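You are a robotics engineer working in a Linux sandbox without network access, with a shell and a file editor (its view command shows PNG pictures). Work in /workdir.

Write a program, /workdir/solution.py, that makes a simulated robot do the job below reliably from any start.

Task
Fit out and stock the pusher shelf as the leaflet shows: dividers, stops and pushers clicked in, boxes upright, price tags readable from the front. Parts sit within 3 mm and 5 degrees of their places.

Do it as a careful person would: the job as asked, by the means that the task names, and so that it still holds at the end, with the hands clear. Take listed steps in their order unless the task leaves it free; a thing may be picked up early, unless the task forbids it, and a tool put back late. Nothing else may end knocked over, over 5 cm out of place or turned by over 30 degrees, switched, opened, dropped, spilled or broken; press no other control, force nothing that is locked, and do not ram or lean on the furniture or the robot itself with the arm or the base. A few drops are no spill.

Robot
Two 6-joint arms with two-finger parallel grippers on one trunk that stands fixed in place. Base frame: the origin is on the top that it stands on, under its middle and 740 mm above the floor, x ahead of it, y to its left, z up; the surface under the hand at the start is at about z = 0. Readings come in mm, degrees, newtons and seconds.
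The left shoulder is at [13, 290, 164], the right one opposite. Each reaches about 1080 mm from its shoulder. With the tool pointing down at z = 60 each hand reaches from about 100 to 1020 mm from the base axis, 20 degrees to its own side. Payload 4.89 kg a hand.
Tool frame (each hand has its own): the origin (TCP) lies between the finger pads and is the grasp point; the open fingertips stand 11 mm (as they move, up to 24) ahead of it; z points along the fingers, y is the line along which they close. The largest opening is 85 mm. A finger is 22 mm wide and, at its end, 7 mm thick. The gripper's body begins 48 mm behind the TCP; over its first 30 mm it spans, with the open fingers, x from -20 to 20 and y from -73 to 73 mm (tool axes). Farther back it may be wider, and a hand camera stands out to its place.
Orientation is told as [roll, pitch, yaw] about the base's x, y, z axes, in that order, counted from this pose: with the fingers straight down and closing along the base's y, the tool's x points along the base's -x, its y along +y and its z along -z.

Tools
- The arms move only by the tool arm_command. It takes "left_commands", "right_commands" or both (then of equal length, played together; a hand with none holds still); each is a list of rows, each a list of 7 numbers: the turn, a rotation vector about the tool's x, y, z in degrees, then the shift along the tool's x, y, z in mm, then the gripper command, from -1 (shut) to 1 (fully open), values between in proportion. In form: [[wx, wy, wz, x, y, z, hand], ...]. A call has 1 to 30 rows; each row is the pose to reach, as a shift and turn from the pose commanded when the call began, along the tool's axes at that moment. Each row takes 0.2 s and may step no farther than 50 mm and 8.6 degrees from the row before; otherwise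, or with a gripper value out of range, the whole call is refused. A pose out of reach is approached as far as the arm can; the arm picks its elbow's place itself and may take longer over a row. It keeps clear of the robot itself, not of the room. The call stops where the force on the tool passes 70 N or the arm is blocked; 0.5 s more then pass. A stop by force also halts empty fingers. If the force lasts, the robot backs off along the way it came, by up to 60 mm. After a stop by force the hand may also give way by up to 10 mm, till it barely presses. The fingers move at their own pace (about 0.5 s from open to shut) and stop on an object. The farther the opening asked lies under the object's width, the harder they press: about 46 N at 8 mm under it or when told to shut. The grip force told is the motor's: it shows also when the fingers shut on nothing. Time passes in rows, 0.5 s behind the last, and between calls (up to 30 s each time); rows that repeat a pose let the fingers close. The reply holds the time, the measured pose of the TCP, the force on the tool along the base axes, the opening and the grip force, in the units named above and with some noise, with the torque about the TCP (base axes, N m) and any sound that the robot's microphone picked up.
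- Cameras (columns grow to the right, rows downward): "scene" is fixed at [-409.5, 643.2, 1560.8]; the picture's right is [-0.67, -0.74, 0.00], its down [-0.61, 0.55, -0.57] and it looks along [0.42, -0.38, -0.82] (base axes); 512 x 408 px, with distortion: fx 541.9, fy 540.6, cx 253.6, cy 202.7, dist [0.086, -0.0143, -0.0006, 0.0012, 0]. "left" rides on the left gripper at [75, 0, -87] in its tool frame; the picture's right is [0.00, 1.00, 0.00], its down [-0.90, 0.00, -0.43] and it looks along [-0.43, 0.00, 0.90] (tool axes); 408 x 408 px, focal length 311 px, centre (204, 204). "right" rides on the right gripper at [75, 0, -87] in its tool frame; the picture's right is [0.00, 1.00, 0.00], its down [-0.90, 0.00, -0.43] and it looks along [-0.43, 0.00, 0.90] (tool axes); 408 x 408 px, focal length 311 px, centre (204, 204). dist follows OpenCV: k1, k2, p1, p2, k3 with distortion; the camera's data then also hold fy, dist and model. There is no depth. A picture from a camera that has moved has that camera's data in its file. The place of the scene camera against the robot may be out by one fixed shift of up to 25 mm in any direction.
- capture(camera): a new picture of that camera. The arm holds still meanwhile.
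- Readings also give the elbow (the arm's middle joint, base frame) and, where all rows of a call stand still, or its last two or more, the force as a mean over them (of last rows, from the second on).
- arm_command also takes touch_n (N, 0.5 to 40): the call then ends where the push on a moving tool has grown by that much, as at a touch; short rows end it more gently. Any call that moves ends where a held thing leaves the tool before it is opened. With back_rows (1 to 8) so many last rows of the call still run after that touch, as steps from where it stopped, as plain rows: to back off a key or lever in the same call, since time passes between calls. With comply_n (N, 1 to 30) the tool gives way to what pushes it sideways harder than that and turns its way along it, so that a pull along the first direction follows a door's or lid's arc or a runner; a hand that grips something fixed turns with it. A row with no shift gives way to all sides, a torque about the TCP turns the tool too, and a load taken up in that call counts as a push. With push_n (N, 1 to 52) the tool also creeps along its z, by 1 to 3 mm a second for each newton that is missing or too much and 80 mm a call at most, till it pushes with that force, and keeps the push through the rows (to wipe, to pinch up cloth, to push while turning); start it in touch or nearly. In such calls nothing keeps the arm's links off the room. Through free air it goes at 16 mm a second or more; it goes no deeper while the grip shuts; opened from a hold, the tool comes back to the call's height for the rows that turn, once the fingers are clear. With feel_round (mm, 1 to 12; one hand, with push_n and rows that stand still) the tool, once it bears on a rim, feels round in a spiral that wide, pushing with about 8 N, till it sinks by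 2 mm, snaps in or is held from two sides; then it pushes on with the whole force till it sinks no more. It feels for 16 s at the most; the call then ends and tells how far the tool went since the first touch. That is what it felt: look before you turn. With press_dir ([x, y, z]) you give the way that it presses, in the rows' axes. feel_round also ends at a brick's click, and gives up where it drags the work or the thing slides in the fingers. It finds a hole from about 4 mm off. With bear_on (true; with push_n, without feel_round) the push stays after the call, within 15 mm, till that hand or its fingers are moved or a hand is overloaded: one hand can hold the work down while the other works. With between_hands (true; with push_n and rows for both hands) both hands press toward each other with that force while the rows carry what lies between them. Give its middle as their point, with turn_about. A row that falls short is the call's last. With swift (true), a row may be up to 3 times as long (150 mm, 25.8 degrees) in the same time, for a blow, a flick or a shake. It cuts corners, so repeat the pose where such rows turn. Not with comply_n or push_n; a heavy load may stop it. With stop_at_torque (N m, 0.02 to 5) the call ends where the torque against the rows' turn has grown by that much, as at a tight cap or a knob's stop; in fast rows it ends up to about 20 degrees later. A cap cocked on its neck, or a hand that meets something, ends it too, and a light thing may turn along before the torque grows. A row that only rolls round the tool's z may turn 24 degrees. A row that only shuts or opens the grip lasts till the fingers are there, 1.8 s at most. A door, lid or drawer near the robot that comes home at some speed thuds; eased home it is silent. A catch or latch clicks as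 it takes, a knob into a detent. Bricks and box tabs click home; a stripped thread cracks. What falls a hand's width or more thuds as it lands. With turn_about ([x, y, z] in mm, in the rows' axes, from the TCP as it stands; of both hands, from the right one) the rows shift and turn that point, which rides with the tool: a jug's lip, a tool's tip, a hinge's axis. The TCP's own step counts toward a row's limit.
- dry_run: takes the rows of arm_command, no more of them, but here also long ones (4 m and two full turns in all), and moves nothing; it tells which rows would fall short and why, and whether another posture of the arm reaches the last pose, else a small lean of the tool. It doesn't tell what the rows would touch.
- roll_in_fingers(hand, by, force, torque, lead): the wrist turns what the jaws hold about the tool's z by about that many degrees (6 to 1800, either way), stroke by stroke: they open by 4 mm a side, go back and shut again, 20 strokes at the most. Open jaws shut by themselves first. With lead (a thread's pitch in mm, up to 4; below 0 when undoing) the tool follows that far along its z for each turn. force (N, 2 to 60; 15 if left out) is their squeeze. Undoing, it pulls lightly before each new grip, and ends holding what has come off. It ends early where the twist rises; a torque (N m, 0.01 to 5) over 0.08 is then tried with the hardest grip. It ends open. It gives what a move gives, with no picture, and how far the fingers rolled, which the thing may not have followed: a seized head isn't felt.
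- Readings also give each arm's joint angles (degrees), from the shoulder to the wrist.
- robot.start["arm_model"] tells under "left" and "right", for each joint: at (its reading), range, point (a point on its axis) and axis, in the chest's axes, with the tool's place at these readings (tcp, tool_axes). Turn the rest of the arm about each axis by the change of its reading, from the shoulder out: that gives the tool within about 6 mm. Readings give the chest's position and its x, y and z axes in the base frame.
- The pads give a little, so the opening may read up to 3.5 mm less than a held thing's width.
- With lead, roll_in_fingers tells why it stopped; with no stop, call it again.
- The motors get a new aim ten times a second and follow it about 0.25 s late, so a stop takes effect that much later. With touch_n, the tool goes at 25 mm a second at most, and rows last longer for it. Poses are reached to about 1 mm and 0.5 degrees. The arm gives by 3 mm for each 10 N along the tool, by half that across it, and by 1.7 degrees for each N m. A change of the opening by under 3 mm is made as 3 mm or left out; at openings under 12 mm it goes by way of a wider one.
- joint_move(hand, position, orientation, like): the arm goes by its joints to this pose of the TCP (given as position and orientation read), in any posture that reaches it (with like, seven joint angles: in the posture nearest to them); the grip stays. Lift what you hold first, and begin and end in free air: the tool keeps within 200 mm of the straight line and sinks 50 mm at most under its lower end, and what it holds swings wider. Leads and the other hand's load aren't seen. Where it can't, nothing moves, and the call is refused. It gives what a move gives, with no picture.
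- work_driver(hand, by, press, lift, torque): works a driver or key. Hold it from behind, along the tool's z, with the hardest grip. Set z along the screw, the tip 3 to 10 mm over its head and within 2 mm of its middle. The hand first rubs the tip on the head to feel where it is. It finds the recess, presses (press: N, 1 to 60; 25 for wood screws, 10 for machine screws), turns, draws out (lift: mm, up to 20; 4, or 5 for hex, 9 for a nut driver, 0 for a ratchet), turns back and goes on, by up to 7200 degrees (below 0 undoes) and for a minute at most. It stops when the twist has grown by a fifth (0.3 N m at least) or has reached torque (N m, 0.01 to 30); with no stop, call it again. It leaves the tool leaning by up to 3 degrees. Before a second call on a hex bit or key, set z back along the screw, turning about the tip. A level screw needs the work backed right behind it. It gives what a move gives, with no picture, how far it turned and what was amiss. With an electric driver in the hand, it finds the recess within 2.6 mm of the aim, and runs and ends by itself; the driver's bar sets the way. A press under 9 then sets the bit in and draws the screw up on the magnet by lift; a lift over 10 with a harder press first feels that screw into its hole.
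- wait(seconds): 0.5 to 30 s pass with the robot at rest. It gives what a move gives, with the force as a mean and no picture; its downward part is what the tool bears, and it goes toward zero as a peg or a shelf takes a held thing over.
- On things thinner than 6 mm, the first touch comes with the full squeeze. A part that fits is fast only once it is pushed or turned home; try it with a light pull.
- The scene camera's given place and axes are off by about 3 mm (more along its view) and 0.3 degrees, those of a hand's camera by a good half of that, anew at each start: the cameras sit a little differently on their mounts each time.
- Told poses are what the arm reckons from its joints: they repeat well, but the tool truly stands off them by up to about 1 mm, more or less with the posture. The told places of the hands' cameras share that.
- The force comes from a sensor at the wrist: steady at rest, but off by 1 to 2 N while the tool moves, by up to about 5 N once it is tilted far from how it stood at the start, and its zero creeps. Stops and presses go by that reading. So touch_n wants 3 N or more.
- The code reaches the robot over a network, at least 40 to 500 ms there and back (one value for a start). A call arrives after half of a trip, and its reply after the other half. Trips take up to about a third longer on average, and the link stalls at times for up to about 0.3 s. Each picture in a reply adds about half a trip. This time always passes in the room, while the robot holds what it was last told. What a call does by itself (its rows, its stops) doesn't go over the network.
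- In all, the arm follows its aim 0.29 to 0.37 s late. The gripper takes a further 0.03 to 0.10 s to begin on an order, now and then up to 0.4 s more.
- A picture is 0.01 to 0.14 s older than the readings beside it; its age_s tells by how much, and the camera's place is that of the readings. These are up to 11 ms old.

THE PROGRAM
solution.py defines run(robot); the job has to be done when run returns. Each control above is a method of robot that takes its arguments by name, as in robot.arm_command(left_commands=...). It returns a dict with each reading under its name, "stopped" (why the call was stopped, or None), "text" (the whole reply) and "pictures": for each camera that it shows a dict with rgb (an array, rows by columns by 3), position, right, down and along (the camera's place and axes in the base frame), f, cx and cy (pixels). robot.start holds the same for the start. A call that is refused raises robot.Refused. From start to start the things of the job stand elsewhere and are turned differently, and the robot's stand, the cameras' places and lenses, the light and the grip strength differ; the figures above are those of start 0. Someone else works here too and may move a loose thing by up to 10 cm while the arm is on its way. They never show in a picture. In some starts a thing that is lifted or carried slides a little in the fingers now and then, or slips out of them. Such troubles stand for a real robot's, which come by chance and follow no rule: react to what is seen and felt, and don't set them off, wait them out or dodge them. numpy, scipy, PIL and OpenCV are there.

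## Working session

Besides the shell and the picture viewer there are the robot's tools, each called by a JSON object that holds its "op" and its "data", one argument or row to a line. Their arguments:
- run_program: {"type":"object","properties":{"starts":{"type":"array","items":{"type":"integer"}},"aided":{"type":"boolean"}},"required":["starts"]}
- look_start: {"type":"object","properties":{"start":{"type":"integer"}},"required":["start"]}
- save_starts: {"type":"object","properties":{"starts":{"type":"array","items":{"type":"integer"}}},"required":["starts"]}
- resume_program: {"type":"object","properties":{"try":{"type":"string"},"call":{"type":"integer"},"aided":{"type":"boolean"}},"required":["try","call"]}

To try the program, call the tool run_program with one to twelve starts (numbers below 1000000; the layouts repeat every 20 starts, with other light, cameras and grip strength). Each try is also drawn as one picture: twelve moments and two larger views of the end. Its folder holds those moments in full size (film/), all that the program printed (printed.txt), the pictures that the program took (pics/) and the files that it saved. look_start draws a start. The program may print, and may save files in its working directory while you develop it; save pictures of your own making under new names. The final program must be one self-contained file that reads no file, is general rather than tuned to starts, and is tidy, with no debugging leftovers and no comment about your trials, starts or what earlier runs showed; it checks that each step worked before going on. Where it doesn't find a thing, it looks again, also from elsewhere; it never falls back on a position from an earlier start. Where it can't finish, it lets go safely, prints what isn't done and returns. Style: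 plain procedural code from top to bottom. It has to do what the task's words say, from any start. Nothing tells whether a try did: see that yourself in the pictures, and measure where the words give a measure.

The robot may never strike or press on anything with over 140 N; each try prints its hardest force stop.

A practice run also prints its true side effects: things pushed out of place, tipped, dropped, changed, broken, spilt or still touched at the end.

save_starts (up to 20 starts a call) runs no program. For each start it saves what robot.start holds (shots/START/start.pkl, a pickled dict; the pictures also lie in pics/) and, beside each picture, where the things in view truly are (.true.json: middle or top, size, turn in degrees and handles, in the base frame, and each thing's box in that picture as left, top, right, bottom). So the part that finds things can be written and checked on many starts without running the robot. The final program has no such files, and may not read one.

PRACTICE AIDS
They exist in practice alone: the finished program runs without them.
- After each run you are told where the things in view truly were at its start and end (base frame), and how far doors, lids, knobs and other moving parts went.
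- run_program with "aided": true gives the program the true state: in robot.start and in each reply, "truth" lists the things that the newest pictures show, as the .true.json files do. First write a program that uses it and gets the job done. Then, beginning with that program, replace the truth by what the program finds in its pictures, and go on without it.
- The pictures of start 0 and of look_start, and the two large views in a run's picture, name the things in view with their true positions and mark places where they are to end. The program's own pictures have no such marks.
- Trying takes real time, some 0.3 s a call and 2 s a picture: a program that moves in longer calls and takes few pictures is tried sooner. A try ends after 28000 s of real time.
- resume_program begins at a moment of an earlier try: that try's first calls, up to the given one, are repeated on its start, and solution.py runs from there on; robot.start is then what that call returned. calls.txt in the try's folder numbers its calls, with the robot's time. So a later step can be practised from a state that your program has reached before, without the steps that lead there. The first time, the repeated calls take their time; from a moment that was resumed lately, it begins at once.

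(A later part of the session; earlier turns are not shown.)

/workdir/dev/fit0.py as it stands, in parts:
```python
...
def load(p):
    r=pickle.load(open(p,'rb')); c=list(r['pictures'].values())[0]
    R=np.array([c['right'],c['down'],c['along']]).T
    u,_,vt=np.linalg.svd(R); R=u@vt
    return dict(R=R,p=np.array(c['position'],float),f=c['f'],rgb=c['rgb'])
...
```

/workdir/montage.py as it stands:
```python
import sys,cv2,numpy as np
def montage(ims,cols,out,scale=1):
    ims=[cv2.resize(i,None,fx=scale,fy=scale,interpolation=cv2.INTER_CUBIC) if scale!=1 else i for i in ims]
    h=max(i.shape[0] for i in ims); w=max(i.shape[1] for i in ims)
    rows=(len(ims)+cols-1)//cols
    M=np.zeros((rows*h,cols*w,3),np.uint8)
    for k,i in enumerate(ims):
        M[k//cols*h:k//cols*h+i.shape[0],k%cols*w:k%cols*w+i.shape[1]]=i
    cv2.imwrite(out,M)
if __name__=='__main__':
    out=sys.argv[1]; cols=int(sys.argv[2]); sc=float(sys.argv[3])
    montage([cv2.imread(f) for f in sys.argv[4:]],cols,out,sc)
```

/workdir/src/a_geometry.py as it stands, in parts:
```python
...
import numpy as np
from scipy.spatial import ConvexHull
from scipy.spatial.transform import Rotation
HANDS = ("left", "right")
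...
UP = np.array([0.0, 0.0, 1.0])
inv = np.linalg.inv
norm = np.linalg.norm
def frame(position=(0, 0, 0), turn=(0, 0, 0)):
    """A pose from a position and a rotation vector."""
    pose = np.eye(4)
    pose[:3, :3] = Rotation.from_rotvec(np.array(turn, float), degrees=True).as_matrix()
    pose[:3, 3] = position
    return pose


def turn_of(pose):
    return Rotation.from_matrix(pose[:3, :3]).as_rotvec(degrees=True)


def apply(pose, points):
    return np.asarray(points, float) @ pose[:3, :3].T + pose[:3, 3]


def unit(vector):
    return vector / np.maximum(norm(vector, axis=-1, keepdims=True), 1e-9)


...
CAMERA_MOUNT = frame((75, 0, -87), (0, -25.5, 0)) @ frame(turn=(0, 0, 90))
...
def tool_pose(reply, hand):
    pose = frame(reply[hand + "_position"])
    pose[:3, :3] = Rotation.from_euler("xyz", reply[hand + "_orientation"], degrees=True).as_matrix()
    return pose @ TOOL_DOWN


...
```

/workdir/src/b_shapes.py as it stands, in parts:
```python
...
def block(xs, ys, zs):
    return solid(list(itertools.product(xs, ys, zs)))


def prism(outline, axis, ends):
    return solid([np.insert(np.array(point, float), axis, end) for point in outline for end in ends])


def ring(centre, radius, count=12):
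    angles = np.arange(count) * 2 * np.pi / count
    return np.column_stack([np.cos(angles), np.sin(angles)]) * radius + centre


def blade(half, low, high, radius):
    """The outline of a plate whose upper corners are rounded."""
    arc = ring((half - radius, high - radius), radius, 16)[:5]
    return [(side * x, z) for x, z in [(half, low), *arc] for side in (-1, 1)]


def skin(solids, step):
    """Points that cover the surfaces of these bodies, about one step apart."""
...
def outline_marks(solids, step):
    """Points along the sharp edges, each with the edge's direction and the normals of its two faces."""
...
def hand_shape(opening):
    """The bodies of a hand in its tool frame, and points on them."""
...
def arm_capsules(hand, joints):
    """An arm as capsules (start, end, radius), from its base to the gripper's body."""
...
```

View /workdir/view/a.png

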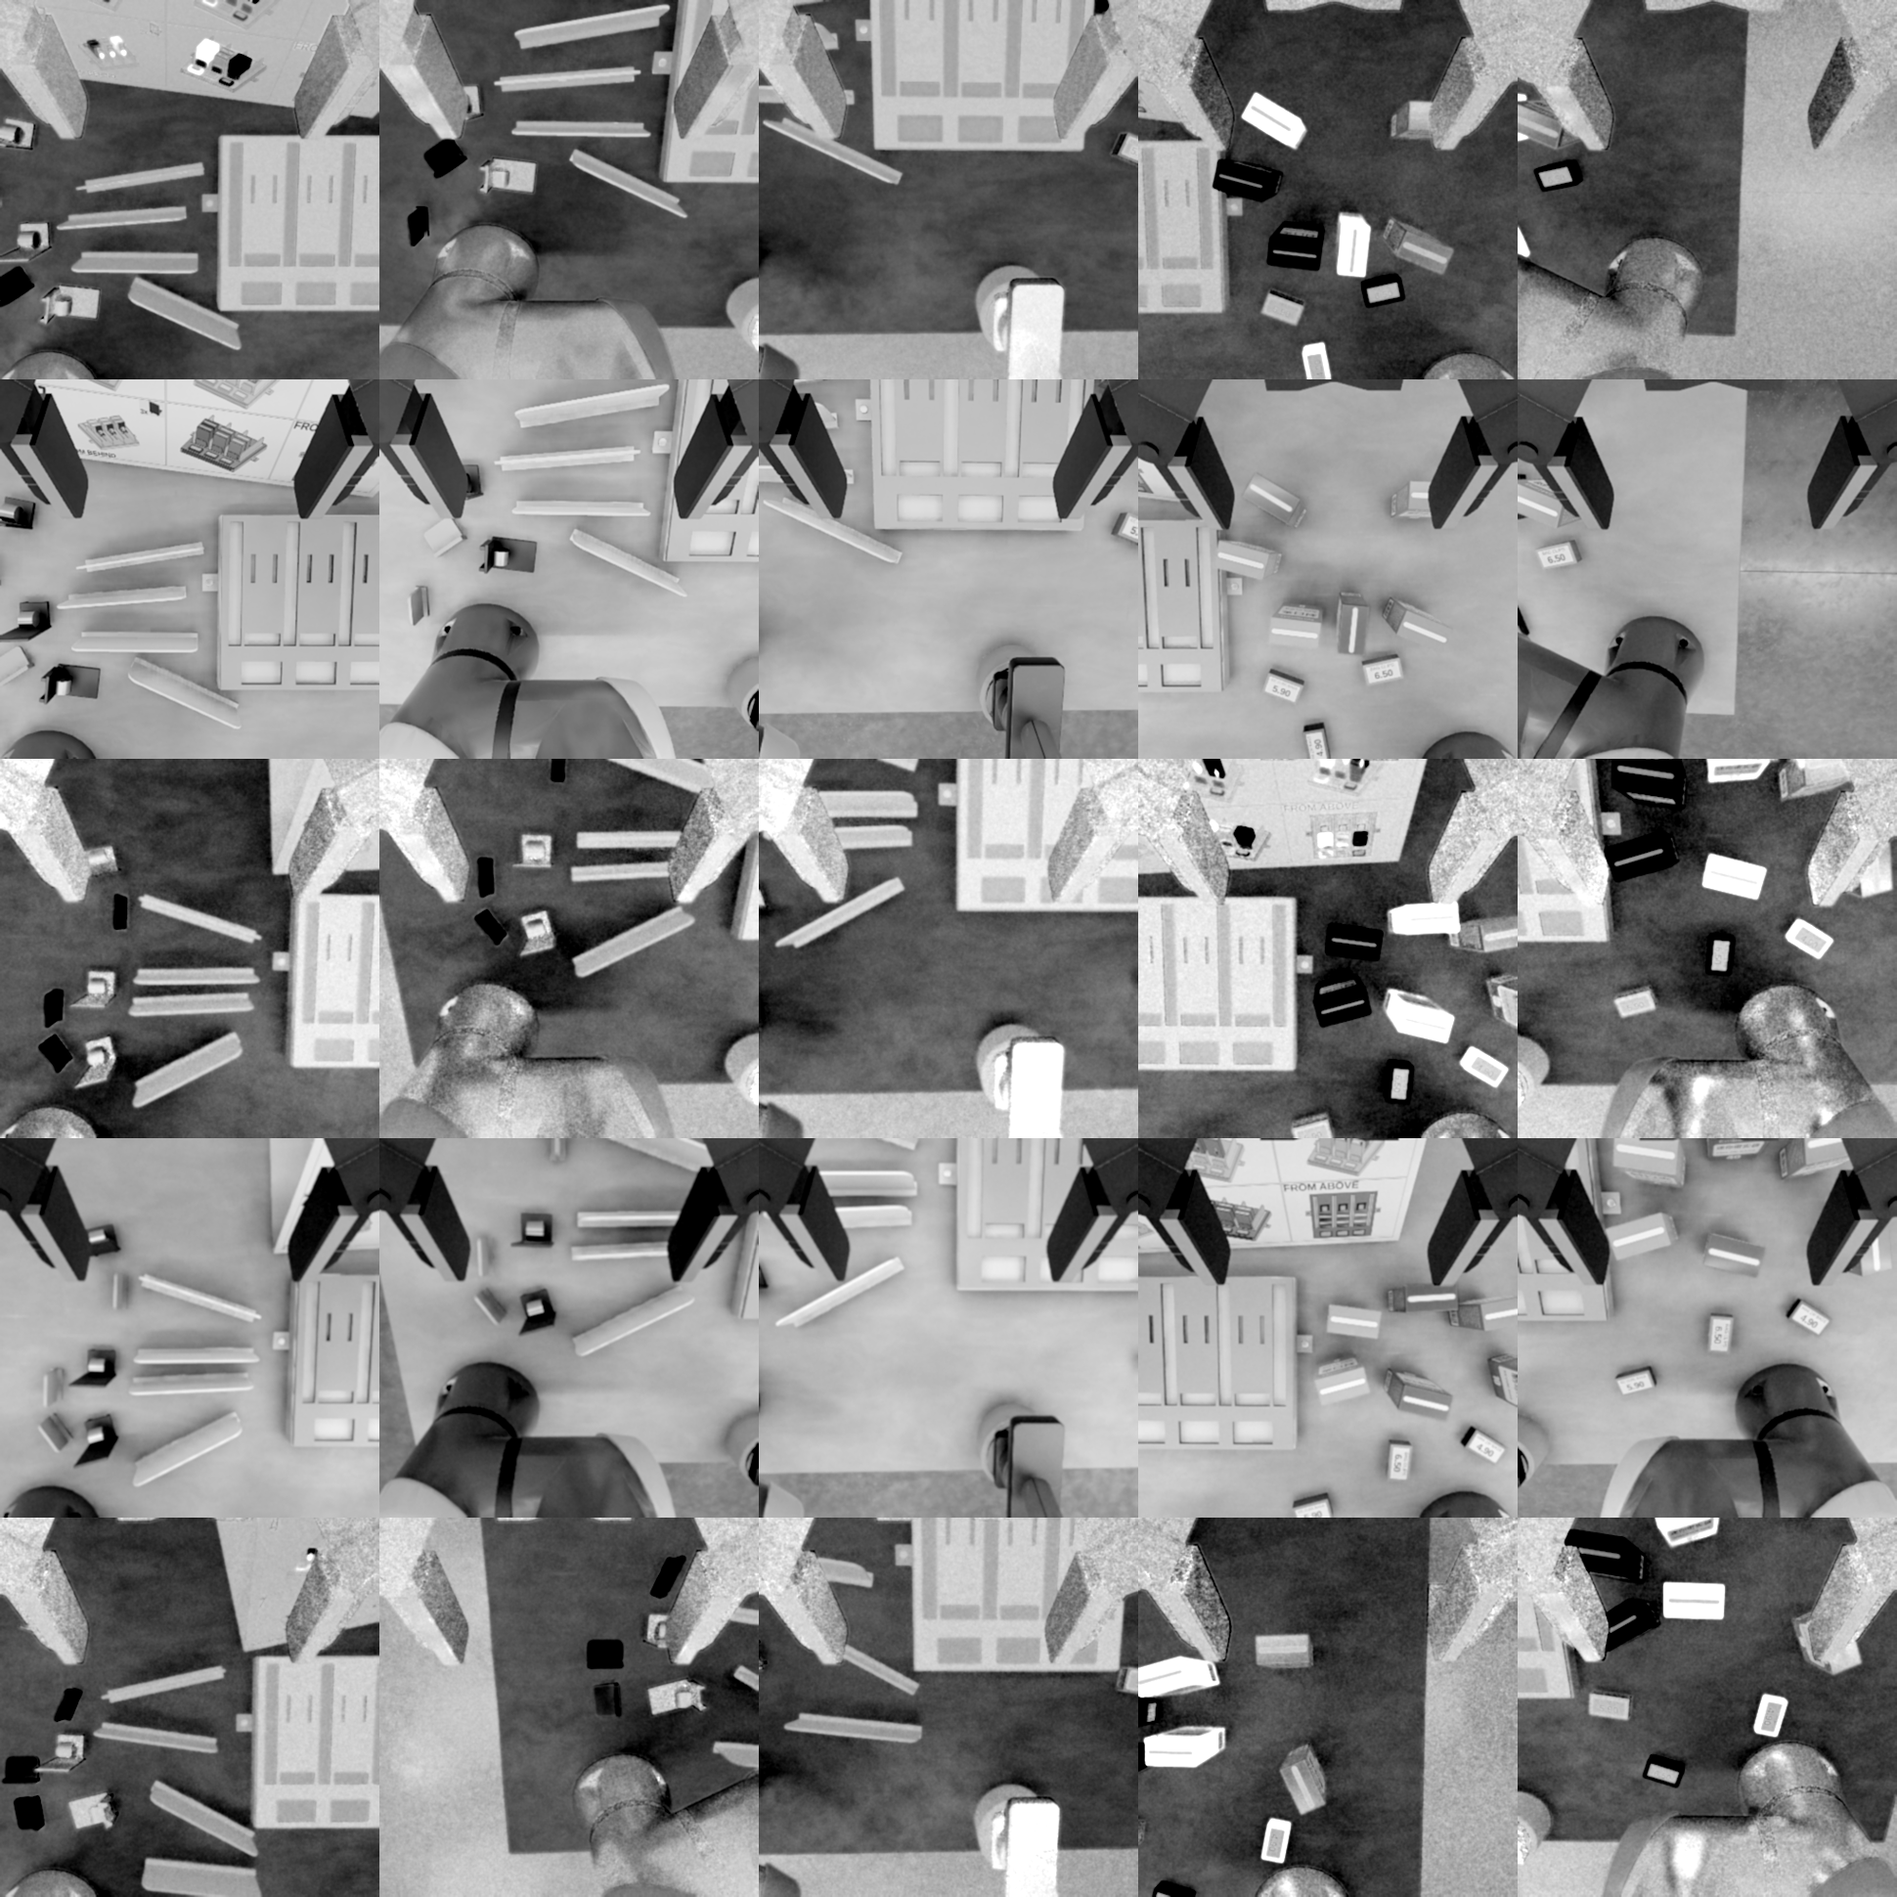

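```bash
cd /workdir; cat > src/c_parts.py <<'E'


# ---------------------------------------------------------------- the job's things
# A part's frame lies in the middle of its underside, with x toward the back of the shelf once it is in place.

UNKNOWN, TABLE, WHITE, BLACK, RED, ORANGE, GREEN, BLUE = range(8)
COLOUR_NAMES = {WHITE: "white", BLACK: "black", RED: "red", ORANGE: "orange", GREEN: "green", BLUE: "blue"}


def resting(solids, down):
    """The pose in which a part rests on z = 0 with about this side down."""
    planes = ConvexHull(np.vstack([body["corners"] for body in solids])).equations
    plane = planes[np.argmax(planes[:, :3] @ down)]
    return frame((0, 0, -plane[3]), Rotation.align_vectors([-UP], [plane[:3]])[0].as_rotvec(degrees=True))


def part(solids, downs, twins, grips):
    points = skin(solids, 2)
    probes = [points[0]]
    while len(probes) < 50:
        probes.append(points[norm(points[:, None] - np.array(probes), axis=2).min(1).argmax()])
    return {"solids": solids, "points": points, "probes": np.array(probes), "marks": outline_marks(solids, 3),
            "middle": (points.min(0) + points.max(0)) / 2, "rests": [resting(solids, down) for down in downs],
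            "twins": [frame(turn=(0, 0, turn)) for turn in twins], "grips": grips}


PARTS = {
    "divider": part([block((-80, 80), (-8, 8), (0, 6)), prism(blade(78, 6, 54, 14), 1, (-1.7, 1.7))],
                    [(0, 0, -1), (0, 1, 0.12)], (0, 180), []),
    "stop": part([block((-8, 8), (-23, 23), (0, 6)), prism(blade(23, 6, 36, 6), 0, (-2, 2))],
                 [(0, 0, -1), (1, 0, 0.2), (0, 1, 0)], (0, 180), []),
    "pusher": part([block((-18, -14), (-22, 22), (6, 66)), block((-14, 18), (-18, 18), (6, 10)),
                    block((-18, 18), (11.5, 16.5), (0, 6)), block((-18, 18), (-16.5, -11.5), (0, 6)),
                    prism(ring((-2, 22), 12), 1, (-10, 10))],
                   [(0, 0, -1), (-1, 0, 0), (0.12, 1, 0), (0.12, -1, 0), (0.87, 0, 0.5)], (0,), []),
    "tag": part([block((-15, 15), (-26, 26), (0, 16))], [(0, 0, -1), (1, 0, 0), (0, 1, 0)], (0,), []),
    "box": part([block((-15, 15), (-28, 28), (0, 90))], [(0, 0, -1), (1, 0, 0), (0, 1, 0)], (0, 180), []),
}
STOCK = ([("box", colour, 2) for colour in (RED, BLUE, GREEN)] + [("tag", colour, 1) for colour in (RED, BLUE, GREEN)]
         + [("stop", ORANGE, 3), ("pusher", BLACK, 3), ("divider", WHITE, 4)])

# The shelf's frame lies in the middle of its top, with x toward its back.
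SHELF_TOP, POCKET_DEPTH, LANES, LANE_WALLS = 28.0, 6.0, (72.0, 0.0, -72.0), (108.0, 36.0, -36.0, -108.0)
SHELF = [block((-114, 114), (-126, 126), (-SHELF_TOP, 0)), block((-11, 11), (-147, 147), (-SHELF_TOP, -19))]
POCKETS = ([(26, wall, 80.4, 8.4) for wall in LANE_WALLS] + [(-46, lane, 8.4, 23.4) for lane in LANES]
           + [(-91, lane, 15.4, 26.4) for lane in LANES] + [(47, lane + side, 18.4, 2.9) for lane in LANES for side in (-14, 14)])
LEAFLET = [prism([(-97, 0), (97, 0), (38, 265)], 1, (-210, 210))]

# All that the program knows while it runs.
world = {}
E
cat > src/d_vision.py <<'E'


# ---------------------------------------------------------------- pictures

GRID_CORNER, GRID_STEP, GRID_SIZE, LEVELS = np.array([-100.0, -760.0]), 4.0, (220, 380), np.arange(0.0, 127.0, 6.0)


def camera_of(view):
    return view["told"] @ world["mount"][view["hand"]]


def project(view, points, camera=None):
    local = apply(inv(camera_of(view) if camera is None else camera), points)
    return local[..., :2] / np.maximum(local[..., 2:], 5) * view["focal"] + view["centre"]


def sample(image, pixels, smooth=False):
    pixels = np.asarray(pixels, np.float32)
    rows = pixels.reshape(len(pixels), -1, 2)
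    values = cv2.remap(image, rows, None, cv2.INTER_CUBIC if smooth else cv2.INTER_NEAREST)
    return values.reshape(pixels.shape[:-1] + image.shape[2:])


def cover(view, pose, solids, grow=0):
    """The pixels that these bodies cover, as a mask."""
    mask = np.zeros(view["rgb"].shape[:2], np.uint8)
    camera = camera_of(view)
    for body in solids:
        pixels = np.clip(project(view, apply(pose, body["corners"]), camera), -4000, 4000)
        cv2.fillConvexPoly(mask, cv2.convexHull(np.round(pixels * 8).astype(np.int32)), 1, shift=3)
    kernel = np.ones((2 * abs(grow) + 1,) * 2, np.uint8)
    return (cv2.dilate(mask, kernel) if grow >= 0 else cv2.erode(mask, kernel)) > 0


def cover_of(view, thing, grow=0):
    return cover(view, thing["pose"], PARTS[thing["kind"]]["solids"], grow)


def robot_cover(view, reply):
    """The pixels in which the robot itself may show."""
    height, width = view["rgb"].shape[:2]
    pixels = np.dstack(np.meshgrid(np.arange(1.5, width, 4), np.arange(1.5, height, 4)))
    rays = unit(np.dstack([(pixels - view["centre"]) / view["focal"], np.ones(pixels.shape[:2])]))
    capsules = [POST]
    for hand in HANDS:
        arm = arm_capsules(hand, np.delete(reply[hand + "_joint angles"], 2))
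        other_hand = [(*apply(tool_pose(reply, hand), [(0, 0, -100), (0, 0, -40)]), 90)]
        capsules += arm[:5] if hand == view["hand"] else arm + other_hand
    hidden = np.zeros(rays.shape[:2], bool)
    for start, end, radius in capsules:
        centres = apply(inv(view["told"]), np.linspace(start, end, int(norm(end - start) / 25) + 2))
        along = rays @ centres.T
        hidden |= ((along > 0) & ((centres ** 2).sum(1) - along ** 2 < (radius + 9) ** 2)).any(-1)
    hidden = cv2.resize(hidden.astype(np.uint8), (width, height), interpolation=cv2.INTER_NEAREST) > 0
    fingers = hand_shape(round(reply[view["hand"] + "_opening"]))["seen"]
    return hidden | cover(view, view["told"] @ inv(CAMERA_MOUNT), fingers, 5)


def view_from(hand, picture, reply):
    told = frame(picture["position"])
    told[:3, :3] = Rotation.from_matrix(np.column_stack([picture["right"], picture["down"], picture["along"]])).as_matrix()
    view = {"hand": hand, "told": told, "focal": picture["f"], "centre": np.array([picture["cx"], picture["cy"]]) - 0.5,
            "rgb": np.asarray(picture["rgb"]), "tool": tool_pose(reply, hand)}
    view["robot"] = robot_cover(view, reply)
    return view


def flatten(view, image, z):
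    """The image laid on the table's grid, as if all that it shows lay at height z."""
    to_camera = inv(camera_of(view))[:3] @ np.array(
        [[0, GRID_STEP, GRID_CORNER[0]], [GRID_STEP, 0, GRID_CORNER[1]], [0, 0, z], [0, 0, 1]])
    lens = np.array([[view["focal"], 0, view["centre"][0]], [0, view["focal"], view["centre"][1]], [0, 0, 1]])
    flat = cv2.warpPerspective(image.astype(np.float32), lens @ to_camera, GRID_SIZE[::-1], flags=cv2.WARP_INVERSE_MAP | 1)
    return flat * (to_camera[2, 0] * np.arange(GRID_SIZE[1]) + to_camera[2, 1] * np.arange(GRID_SIZE[0])[:, None] > -to_camera[2, 2])


def table_spots(view):
    """Where each pixel's ray meets z = 0."""
    height, width = view["rgb"].shape[:2]
    camera = camera_of(view)
    pixels = np.dstack(np.meshgrid(np.arange(width), np.arange(height)))
    rays = np.dstack([(pixels - view["centre"]) / view["focal"], np.ones((height, width))]) @ camera[:3, :3].T
    return camera[:2, 3] - rays[..., :2] * camera[2, 3] / np.minimum(rays[..., 2:], -0.01)


def learn_table_colour(hand, views):
    """Colours are judged against the table, which is what most of these pictures show."""
    pixels = []
    for view in views:
        x, y = table_spots(view).transpose(2, 0, 1)
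        pixels.append(view["rgb"][~view["robot"] & (x > 0) & (x < 500) & (abs(y) < 540)])
    logs = np.log(np.vstack(pixels)[::7] + 8.0)
    tint = logs[:, [0, 2]] - logs[:, 1:2]
    centre = np.median(tint, axis=0)
    for width in (0.12, 0.08, 0.06, 0.06):
        near = norm(tint - centre, axis=1) < width
        centre = tint[near].mean(0)
    world["table colour"][hand] = np.median(logs[near], axis=0)


def read_colours(view):
    """Name each pixel's colour, and keep an image in which edges of hue and of brightness count alike."""
    table = world["table colour"][view["hand"]]
    rgb = cv2.GaussianBlur(view["rgb"].astype(np.float32), (0, 0), 0.7) + 8
    red, green, blue = (np.log(rgb) - table).transpose(2, 0, 1)
    warm, cold = red - green - 0.11, blue - green - 0.12
    hue, strength = np.degrees(np.arctan2(cold, warm)), np.hypot(warm, cold)
    grey = 1 + (0.11 * warm + 0.12 * cold) / 0.0265
    label = np.where(grey > 0.42, WHITE, TABLE).astype(np.uint8)
    label[(green < -0.95) | (green < -0.5) & (grey > 0.25)] = BLACK
    label[(strength > 0.26) & (hue > -45) & (hue < 30)] = RED
    label[(strength > 0.3) & (hue > -93) & (hue <= -45)] = ORANGE
    label[(strength > 0.45) & (hue > -150) & (hue <= -93)] = GREEN
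    label[(strength > 0.2) & ((hue > 100) | (hue < -170))] = BLUE
    label[view["robot"]] = UNKNOWN
    if "table" in world:
        on_table = sample(world["table"], ((table_spots(view) - GRID_CORNER) / GRID_STEP)[..., ::-1]) > 0
        label[~on_table & np.isin(label, (TABLE, WHITE, BLACK))] = UNKNOWN
    level = (rgb / np.exp(table)).astype(np.float32)
    view["label"], view["shades"] = label, level @ np.float32([[0.3, 1.5, 0], [0.5, -1.5, -1.5], [0.2, 0, 1.5]])


def seen_as_table(views, z):
    return np.max([flatten(view, cv2.erode(np.uint8(view["label"] == TABLE), None), z) for view in views], axis=0)


def learn_table_outline(views):
    bare = cv2.morphologyEx(np.uint8(seen_as_table(views, 0) > 0.5), cv2.MORPH_OPEN, np.ones((5, 5), np.uint8))
    _, regions, stats, _ = cv2.connectedComponentsWithStats(bare)
    wide = np.flatnonzero(stats[1:, cv2.CC_STAT_AREA] > 0.1 * stats[1:, cv2.CC_STAT_AREA].max()) + 1
    world["table"] = cv2.fillConvexPoly(np.zeros_like(bare), cv2.convexHull(cv2.findNonZero(np.uint8(np.isin(regions, wide)))), 1)
    for view in views:
        read_colours(view)


def sweep(volume, cells, points):
    """The mean of a volume over the points, for each of the cells taken as their origin."""
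    steps = np.round(points / (GRID_STEP, GRID_STEP, LEVELS[1])).astype(int)
    rows = np.clip(cells[:, :1] + steps[:, 0], 0, GRID_SIZE[0] - 1)
    columns = np.clip(cells[:, 1:] + steps[:, 1], 0, GRID_SIZE[1] - 1)
    return volume[np.clip(steps[:, 2], 0, len(volume) - 1), rows, columns].mean(1)


def cells_within(low, high):
    low, high = ((np.array(corner) - GRID_CORNER) // GRID_STEP for corner in (low, high))
    return np.array(list(itertools.product(range(int(low[0]), int(high[0])), range(int(low[1]), int(high[1])))))


# ---------------------------------------------------------------- shelf and leaflet

def rectangle_rim(x, y, half_x, half_y, step):
    """Points round a level rectangle, and the inward direction at each."""
    points, inward = [], []
    for axis, half, length in ((0, half_x, half_y), (1, half_y, half_x)):
        along = np.linspace(-length, length, int(2 * length / step) + 3)[1:-1]
        for side in (-1, 1):
            points += [np.insert([t, 0], axis, side * half) + (x, y, 0) for t in along]
            inward += [-side * np.eye(3)[axis]] * len(along)
    return np.array(points), np.array(inward)


def find_footprint(views, half, z, low, high):
    """The pose of the rectangle of this size that has bare table round it and none in it."""
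    bare = seen_as_table(views, z)[None]
    rim, inward = rectangle_rim(0, 0, *half, 14)
    outer = np.vstack([rim - 5 * inward, rim - 10 * inward])
    inner = np.vstack([rim + 2 * inward, rim + 8 * inward, rim / 2])
    cells, best = cells_within(low, high), (-np.inf,)
    for yaw in np.arange(-30, 30.1, 1.5):
        turn = frame(turn=(0, 0, yaw))
        scores = sweep(bare, cells, apply(turn, outer)) - 3 * sweep(bare, cells, apply(turn, inner))
        best = max(best, (scores.max(), yaw, *(cells[scores.argmax()] * GRID_STEP + GRID_CORNER)))
    return frame((*best[2:], z), (0, 0, best[1])) if best[0] > 0.15 else None


def peak(values, offsets, weights):
    """For each row, the offset of its best local top, to a fraction of a step, and that top's height."""
    before, here, after = values[:, :-2], values[:, 1:-1], values[:, 2:]
    ranks = np.where((here >= before) & (here > after), here * weights[..., 1:-1], 0)
    rows, top = np.arange(len(values)), ranks.argmax(1)
    a, b, c = before[rows, top], here[rows, top], after[rows, top]
    fraction = np.clip(0.5 * (a - c) / np.minimum(a - 2 * b + c, -1e-6), -1, 1)
    return offsets[top + 1] + fraction * (offsets[1] - offsets[0]), ranks[rows, top]


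def across(view, points, tangents, outward):
    """The pixels of edge points and the unit vectors that cross the edge there toward outward."""
    pixels = project(view, points)
    normals = unit((project(view, points + 0.1 * tangents) - pixels)[:, ::-1] * (1, -1))
    return pixels, normals * np.sign(((project(view, points + 0.1 * outward) - pixels) * normals).sum(1))[:, None]


def fit_shelf(hand, views, shelf):
    """Fit the shelf's pose and the camera's seat on the hand to the pockets' rims. Tells the share that matched."""
    rims = [rectangle_rim(*pocket, 5) for pocket in POCKETS]
    points, inward = (np.vstack(column) for column in zip(*rims))
    narrow = np.concatenate([[pocket[3] < 5] * len(rim[0]) for pocket, rim in zip(POCKETS, rims)])

    def misses(change):
        pose, mount = shelf @ frame(change[:3], (0, 0, change[3])), frame(change[4:7], change[7:])
        return np.concatenate([((project(view, apply(pose, spots), view["told"] @ mount) - pixels) * normals).sum(1)
                               for view, spots, pixels, normals in matches] + [change[2:3] * 0.3, change[4:7] * 0.5, change[7:] * 5])

    change = np.zeros(10)
    for reach in (7, 5, 4, 3, 2, 2, 1.5):
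        pose, world["mount"][hand] = shelf @ frame(change[:3], (0, 0, change[3])), frame(change[4:7], change[7:])
        matches, expected = [], 1
        for view in views:
            rim, into = apply(pose, points), inward @ pose[:3, :3].T
            pixels, normals = across(view, rim, np.cross(into, UP), into)
            wall = ((project(view, rim - 5 * UP) - pixels) * normals).sum(1)
            offsets = np.arange(-reach - 0.75, reach + 0.8, 0.25)
            light = sample(view["shades"][..., 0], pixels[:, None] + normals[:, None] * offsets[:, None], True)
            rise = (light[:, 4:] - light[:, :-4]) * np.where((wall > 0) | narrow, -1, 1)[:, None]
            shift, height = peak(rise, offsets[2:-2], np.ones(len(offsets) - 4))
            usable = ((wall > 3) | (wall < -1)) & (sample(view["label"], pixels[:, None] + [(-7, -7), (7, 7)]) != UNKNOWN).all(1)
            good = usable & (height > 0.03)
            matches.append((view, points[good], (pixels + normals * shift[:, None])[good], normals[good]))
            expected += usable.sum()
        result = least_squares(misses, change, loss="soft_l1", f_scale=0.3)
        change = result.x
    world["mount"][hand] = frame(change[4:7], change[7:])
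    return shelf @ frame(change[:3], (0, 0, change[3])), np.sum(abs(result.fun[:-7]) < 0.6) / expected


def read_lane_colours(view):
    """The goods' colours from left to right in the leaflet's view from above, or None."""
    across_face, up_face = np.meshgrid(np.arange(-75.0, -205.0, -1), np.arange(10.0, 95.0))
    face = np.dstack([-97 + up_face * 0.454, across_face, up_face * 0.891])
    label = sample(view["label"], project(view, apply(world["leaflet"], face)))
    places = {colour: np.nonzero(label == colour)[1] for colour in (RED, BLUE, GREEN)}
    if min(len(found) for found in places.values()) < 40:
        return None
    order = sorted(places, key=lambda colour: np.median(places[colour]))
    steps = np.diff([np.median(places[colour]) for colour in order])
    return order if 0.6 < steps[0] / max(steps[1], 1) < 1.6 else None


# ---------------------------------------------------------------- parts

def middle_of(thing):
    return apply(thing["pose"], PARTS[thing["kind"]]["middle"])


def shows(view, thing):
    """Whether a fair part of the thing lies in the picture and isn't behind the robot."""
    probes = apply(thing["pose"], PARTS[thing["kind"]]["probes"])
    return np.mean(sample(view["label"], project(view, probes)) != UNKNOWN) > 0.3


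def outline_matches(view, thing, reach):
    """Match the thing's outline to edges at which its colour ends.

    Gives the matched points of the part, their pixels and edge normals, and how many could have matched.
    """
    marks, pose, colour = PARTS[thing["kind"]]["marks"], thing["pose"], thing["colour"]
    facing = np.einsum("nkd,nd->nk", marks[:, 2:], apply(inv(pose), camera_of(view)[:3, 3]) - marks[:, 0]) > 0
    marks = marks[facing[:, 0] != facing[:, 1]]
    turned = marks @ pose[:3, :3].T
    pixels, normals = across(view, turned[:, 0] + pose[:3, 3], turned[:, 1], turned[:, 2] + turned[:, 3])
    offsets = np.arange(-reach - 2.5, reach + 2.6, 0.5)
    lines = pixels[:, None] + normals[:, None] * offsets[:, None]
    labels = sample(view["label"], lines)
    outer = sample(np.uint8(cover_of(view, thing)), pixels + 1.8 * normals) == 0
    usable = outer & (labels != UNKNOWN).all(1)
    own = sample(np.float32(view["label"] == colour), lines, True)
    shades = sample(view["shades"], lines, True)
    slope = norm(shades[:, 5:-3] - shades[:, 3:-5], axis=2)
    ending = np.clip(own[:, :-8] + own[:, 1:-7] - own[:, 8:] - own[:, 7:-1], 0, 1)
    shift, height = peak(slope, offsets[4:-4], ending / (1 + (offsets[4:-4] / reach) ** 2))
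    good = usable & (height > 0.025)
    centre = len(offsets) // 2
    open_air = usable & (good | (labels[:, centre + 5] == TABLE) | (labels[:, centre + 5] == colour))
    return marks[good, 0], (pixels + normals * shift[:, None])[good], normals[good], open_air.sum()


def fit(thing, views, free=(0, 1, 5), reaches=(8, 5, 3, 2), axes=None):
    """A copy of the thing, moved along the free axes (x, y, z, then the turns) till its outline matches the views."""
    thing, free = dict(thing), list(free)
    views = [view for view in views if shows(view, thing)]
    thing["matched"], thing["support"] = 0, 0.0
    for reach in reaches if views else ():
        matches = [(view, *outline_matches(view, thing, reach)) for view in views]
        anchor = frame(middle_of(thing))
        anchor[:3, :3] = np.eye(3) if axes is None else axes[:3, :3]

        def moved(change):
            full = np.zeros(6)
            full[free] = change
            return anchor @ frame(full[:3], full[3:]) @ inv(anchor) @ thing["pose"]

        def misses(change):
            pose = moved(change)
            return np.concatenate([((project(view, apply(pose, points)) - pixels) * normals).sum(1)
                                   for view, points, pixels, normals, _ in matches])

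        start = misses(np.zeros(len(free)))
        slopes = np.column_stack([misses(step * 0.1) - start for step in np.eye(len(free))]) / 0.1
        change = np.zeros(len(free))
        for scale in (reach, reach / 2, reach / 4, reach / 4):
            weighted = slopes.T / (1 + ((start + slopes @ change) / scale) ** 2)
            change = -np.linalg.solve(weighted @ slopes + 0.05 * np.eye(len(free)), weighted @ start)
        thing["pose"] = moved(change)
        thing["matched"] = int(np.sum(abs(start + slopes @ change) < 0.9))
        thing["support"] = thing["matched"] / max(sum(match[-1] for match in matches), 12)
    return thing


def explained(view, things):
    mask = np.zeros(view["label"].shape, bool)
    for thing in things:
        mask |= cover_of(view, thing, 2)
    return mask


def evidence(view, colour, things):
    """Per pixel: for a new thing of this colour (1), against it (-2) or neither, and whether the pixel counts."""
    label = view["label"]
    counts = (label != UNKNOWN) & ~explained(view, things) & ~cover(view, world["leaflet"], LEAFLET, 6)
    own = label == colour
    if colour in (WHITE, BLACK):
        shelf = cover(view, world["shelf"][view["hand"]], SHELF, 2)
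        own &= ~shelf if colour == WHITE else ~shelf | (cv2.morphologyEx(np.uint8(own), cv2.MORPH_OPEN, np.ones((7, 7))) > 0)
    return counts * (own - 2.0 * (label == TABLE)), counts


def worth(thing, views, clues):
    """The area of its colour that the thing would explain, less the table it would hide, summed over the views."""
    total = 0.0
    for view, (clue, _) in zip(views, clues):
        scale = norm(middle_of(thing) - view["told"][:3, 3]) / view["focal"]
        total += clue[cover_of(view, thing)].sum() * scale ** 2
    return total


def agreement(thing, views):
    """The shares of the thing's picture that have its colour and that show the table."""
    labels = np.concatenate([view["label"][cover_of(view, thing, -1)] for view in views])
    labels = labels[labels != UNKNOWN]
    return (np.mean(labels == thing["colour"]), np.mean(labels == TABLE)) if len(labels) > 60 else (0.0, 0.0)


def convincing(thing, views):
    own, table = agreement(thing, views)
    return thing["matched"] >= 15 and thing["support"] > 0.55 and own > 0.15 and table < 0.12


def guesses(kind, colour, views, clues):
    """The resting poses that best fill the space that the colour's patches leave for such a part."""
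    volume = np.array([sum(flatten(view, clue, z) for view, (clue, _) in zip(views, clues))
                       / (0.5 + sum(flatten(view, counts, z) for view, (_, counts) in zip(views, clues))) for z in LEVELS])
    volume = np.array([(cv2.dilate(level, None) * 2 + level) / 3 for level in volume], np.float32)
    likely = cv2.dilate(np.uint8(volume[1:7].max(0) > 0.3), np.ones((5, 5), np.uint8)) & world["table"]
    cells = np.argwhere(likely)
    spots = cells * GRID_STEP + GRID_CORNER
    on_shelf = (abs(apply(inv(world["shelf"]["left"]), np.pad(spots, ((0, 0), (0, 1))))[:, :2]) < (114, 126)).all(1)
    shape, found = PARTS[kind], []
    for rest, (base, chosen) in itertools.product(shape["rests"], ((0, ~on_shelf), (SHELF_TOP, on_shelf))):
        if not chosen.any():
            continue
        rest = frame((0, 0, base) - apply(rest, shape["middle"]) * (1, 1, 0)) @ rest
        turns = [frame(turn=(0, 0, yaw)) @ rest for yaw in range(0, 360, 4 if kind == "divider" else 10)]
        scores = np.array([sweep(volume, cells[chosen], apply(turn, shape["probes"])) for turn in turns])
        for _ in range(8):
            turn, cell = np.unravel_index(scores.argmax(), scores.shape)
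            if scores[turn, cell] < 0.12:
                break
            found.append((scores[turn, cell], frame((*spots[chosen][cell], 0)) @ turns[turn]))
            apart = np.abs((np.arange(len(turns)) - turn) * 360 / len(turns))
            alike = np.minimum(apart, 360 - apart) < 35 if kind == "pusher" else np.minimum(apart % 180, -apart % 180) < 35
            if kind in ("divider", "stop") and rest[2, 2] < 0.9:
                alike = np.minimum(apart, 360 - apart) < 35
            scores[np.ix_(alike, norm(spots[chosen] - spots[chosen][cell], axis=1) < (30 if kind == "divider" else 18))] = -1
    found.sort(key=lambda entry: -entry[0])
    return [{"kind": kind, "colour": colour, "pose": pose, "placed": False} for _, pose in found[:14]]


def search(views, wanted):
    """Add to the known things those of the wanted (kind, colour) pairs that the views show."""
    things = world["things"]
    for kind, colour, count in STOCK:
        while (kind, colour) in wanted and sum((t["kind"], t["colour"]) == (kind, colour) for t in things) < count:
            clues = [evidence(view, colour, things) for view in views]
            rough = sorted(guesses(kind, colour, views, clues), key=lambda guess: -worth(guess, views, clues))
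            fitted = [fit(guess, views) for guess in rough[:8]]
            fitted = [(worth(thing, views, clues) * thing["support"], thing) for thing in fitted if convincing(thing, views)]
            if not fitted or max(value for value, _ in fitted) < 100:
                break
            things.append(max(fitted, key=lambda entry: entry[0])[1])
E
sed -i 's/^from scipy.spatial import ConvexHull/from scipy.optimize import least_squares\nfrom scipy.spatial import ConvexHull/' src/a_geometry.py
cat > dev/lib.py <<'E'
import pickle,sys,glob,json,time,os
sys.path.insert(0,'/workdir')
for _f in sorted(glob.glob('/workdir/src/*.py')): exec(compile(open(_f).read(),_f,'exec'))
from montage import montage
PAL=np.array([(40,0,40),(90,130,90),(255,255,255),(0,0,0),(0,0,255),(0,160,255),(0,255,0),(255,80,0)],'u1')
def draw(view,things,label=False,scale=1):
    im=PAL[view['label']] if label else ((view['rgb'][...,::-1]/255.)**.8*255).astype('u1')
    im=cv2.resize(im,None,fx=scale,fy=scale,interpolation=cv2.INTER_CUBIC if not label else 0)
    for t in things:
        sol=t.get('solids') or PARTS[t['kind']]['solids']
        for b in sol:
            px=(np.clip(project(view,apply(t['pose'],b['corners'])),-3000,3000)+.5)*scale-.5
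            cv2.polylines(im,[cv2.convexHull(np.round(px*8).astype('i4'))],True,(255,0,255),1,cv2.LINE_AA,3)
    return im[::-1,::-1].copy()
def desc(t):
    m=middle_of(t); P=t['pose']
    return f"{COLOUR_NAMES[t['colour']]} {t['kind']} ({m[0]:.1f},{m[1]:.1f},{m[2]:.1f}) yaw {np.degrees(np.arctan2(P[1,0],P[0,0])) if abs(P[2,0])<.7 else np.degrees(np.arctan2(-P[0,1],P[1,1])):.1f} tilt {np.degrees(np.arccos(np.clip(P[2,2],-1,1))):.0f} n{t.get('matched')} s{t.get('support',0):.2f}"
def reset():
    world.clear(); world.update({'mount':{h:np.eye(4) for h in HANDS},'table colour':{},'shelf':{},'things':[]})
E
cat > dev/t8.py <<'E'
exec(open('/workdir/dev/lib.py').read())
for s in map(int,sys.argv[1:]):
    reset(); t0=time.time()
    V=[view_from(h,c,r) for h,c,r in pickle.load(open(f'data/survey{s}.pkl','rb'))]
    for h in HANDS: learn_table_colour(h,[v for v in V if v['hand']==h])
    for v in V: read_colours(v)
    sh=find_footprint(V,(114,126),SHELF_TOP,(200,-200),(450,200))
    world['leaflet']=find_footprint(V,(97,210),0,(450,-300),(750,300))
    print('start',s,'shelf',sh[:3,3],turn_of(sh)[2],'leaflet',world['leaflet'][:3,3],turn_of(world['leaflet'])[2],read_lane_colours(V[1]),round(time.time()-t0,1))
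    for h,ii in(('left',(0,2,3,4,8)),('right',(9,10,11,12,16))):
        world['shelf'][h],q=fit_shelf(h,[V[i] for i in ii],sh)
        print(h,world['shelf'][h][:3,3].round(2),turn_of(world['shelf'][h])[2].round(2),round(q,2),world['mount'][h][:3,3].round(2),turn_of(world['mount'][h]).round(2),round(time.time()-t0,1))
    learn_table_outline(V)
    search(V,[k[:2] for k in STOCK]); print(len(world['things']),round(time.time()-t0,1))
    tr=json.load(open(f'shots/{s}/pics/000_scene.true.json'))['things']
    for t in world['things']:
        m=middle_of(t); n=min(tr,key=lambda x:norm(np.array(x['centre'])[:2]-m[:2])); d=m-np.array(n['centre'])
        print('  ',desc(t),np.round(agreement(t,V),2),(d.round(1),n['yaw'],n['tilt']) if norm(d)<25 else '')
    pickle.dump((dict(world),V),open(f'data/w{s}.pkl','wb'))
    ex=[{'solids':LEAFLET,'pose':world['leaflet']},{'solids':SHELF,'pose':sh}]
    montage([draw(V[i],world['things']+ex,l) for l in(False,True) for i in(1,4,6,7,8,12,13,14)],4,'view/a.png')
E
python3 dev/t8.py 7
```

```text
start 7 shelf [324. -96.  28.] 0.0 leaflet [604. -68.   0.] -3.0000000000000004 [4, 7, 6] 4.1
left [324.11 -97.37  26.76] 0.1 0.86 [ 0.13 -1.59  2.42] [ 0.04 -0.11 -0.  ] 4.2
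right [322.45 -98.45  26.78] -0.04 0.93 [-1.13 -1.35  0.84] [ 0.    0.02 -0.11] 4.4
15 21.2
   red box (290.6,-384.7,45.0) yaw -166.6 tilt 0 n331 s0.84 [0.77 0.02] (array([-0.4, -0.7,  0. ]), -76.0, 0)
   red box (462.6,-378.7,45.0) yaw -172.8 tilt 0 n86 s0.91 [0.76 0.  ] (array([-1.4,  0.3,  0. ]), -82.0, 0)
   blue box (319.7,-545.8,45.0) yaw -178.4 tilt 0 n170 s0.72 [0.78 0.03] (array([-1.3, -0.8,  0. ]), -88.0, 0)
   blue box (440.2,-462.6,45.0) yaw 87.7 tilt 0 n101 s0.86 [0.67 0.01] (array([ 0.2, -0.6, -0. ]), -2.0, 0)
   red tag (181.3,-493.8,8.0) yaw 170.2 tilt 0 n212 s0.97 [0.49 0.  ] 
   blue tag (159.9,-252.3,8.0) yaw 13.5 tilt 0 n334 s0.83 [0.44 0.  ] (array([-0.1, -0.3, -0. ]), -77.0, 0)
   orange stop (202.0,310.5,5.5) yaw -84.1 tilt 101 n244 s0.83 [1. 0.] (array([ 0. ,  0.5, -0.5]), 6.0, 101)
   orange stop (291.9,389.3,18.0) yaw 92.4 tilt 0 n224 s0.95 [1. 0.] (array([-0.1,  0.3,  0. ]), 2.0, 0)
   orange stop (498.1,285.2,5.5) yaw -118.3 tilt 101 n63 s0.98 [1. 0.] (array([ 0.1,  1.2, -0.5]), -29.0, 101)
   black pusher (135.6,265.7,33.0) yaw 2.0 tilt 0 n373 s0.73 [0.81 0.06] (array([ 0.6, -0.3,  0. ]), -89.0, 0)
   black pusher (307.4,279.3,33.0) yaw -12.0 tilt 0 n244 s0.70 [0.74 0.08] (array([0.4, 0.3, 0. ]), -101.0, 0)
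   white divider (331.5,138.4,5.2) yaw 96.2 tilt 97 n821 s0.79 [1. 0.] (array([-0.5, -0.6,  0.2]), -174.0, 98)
   white divider (125.8,33.8,27.0) yaw -78.3 tilt 0 n533 s0.69 [0.98 0.01] (array([-0.2, -0.2,  0. ]), 12.0, 0)
   white divider (227.9,153.6,27.0) yaw -55.0 tilt 0 n684 s0.79 [0.99 0.  ] (array([-0.1, -0.4,  0. ]), 35.0, 0)
   white divider (389.2,159.4,27.0) yaw -87.8 tilt 0 n505 s0.65 [0.99 0.01] (array([ 0.2, -0.6, -0. ]), 2.0, 0)
```

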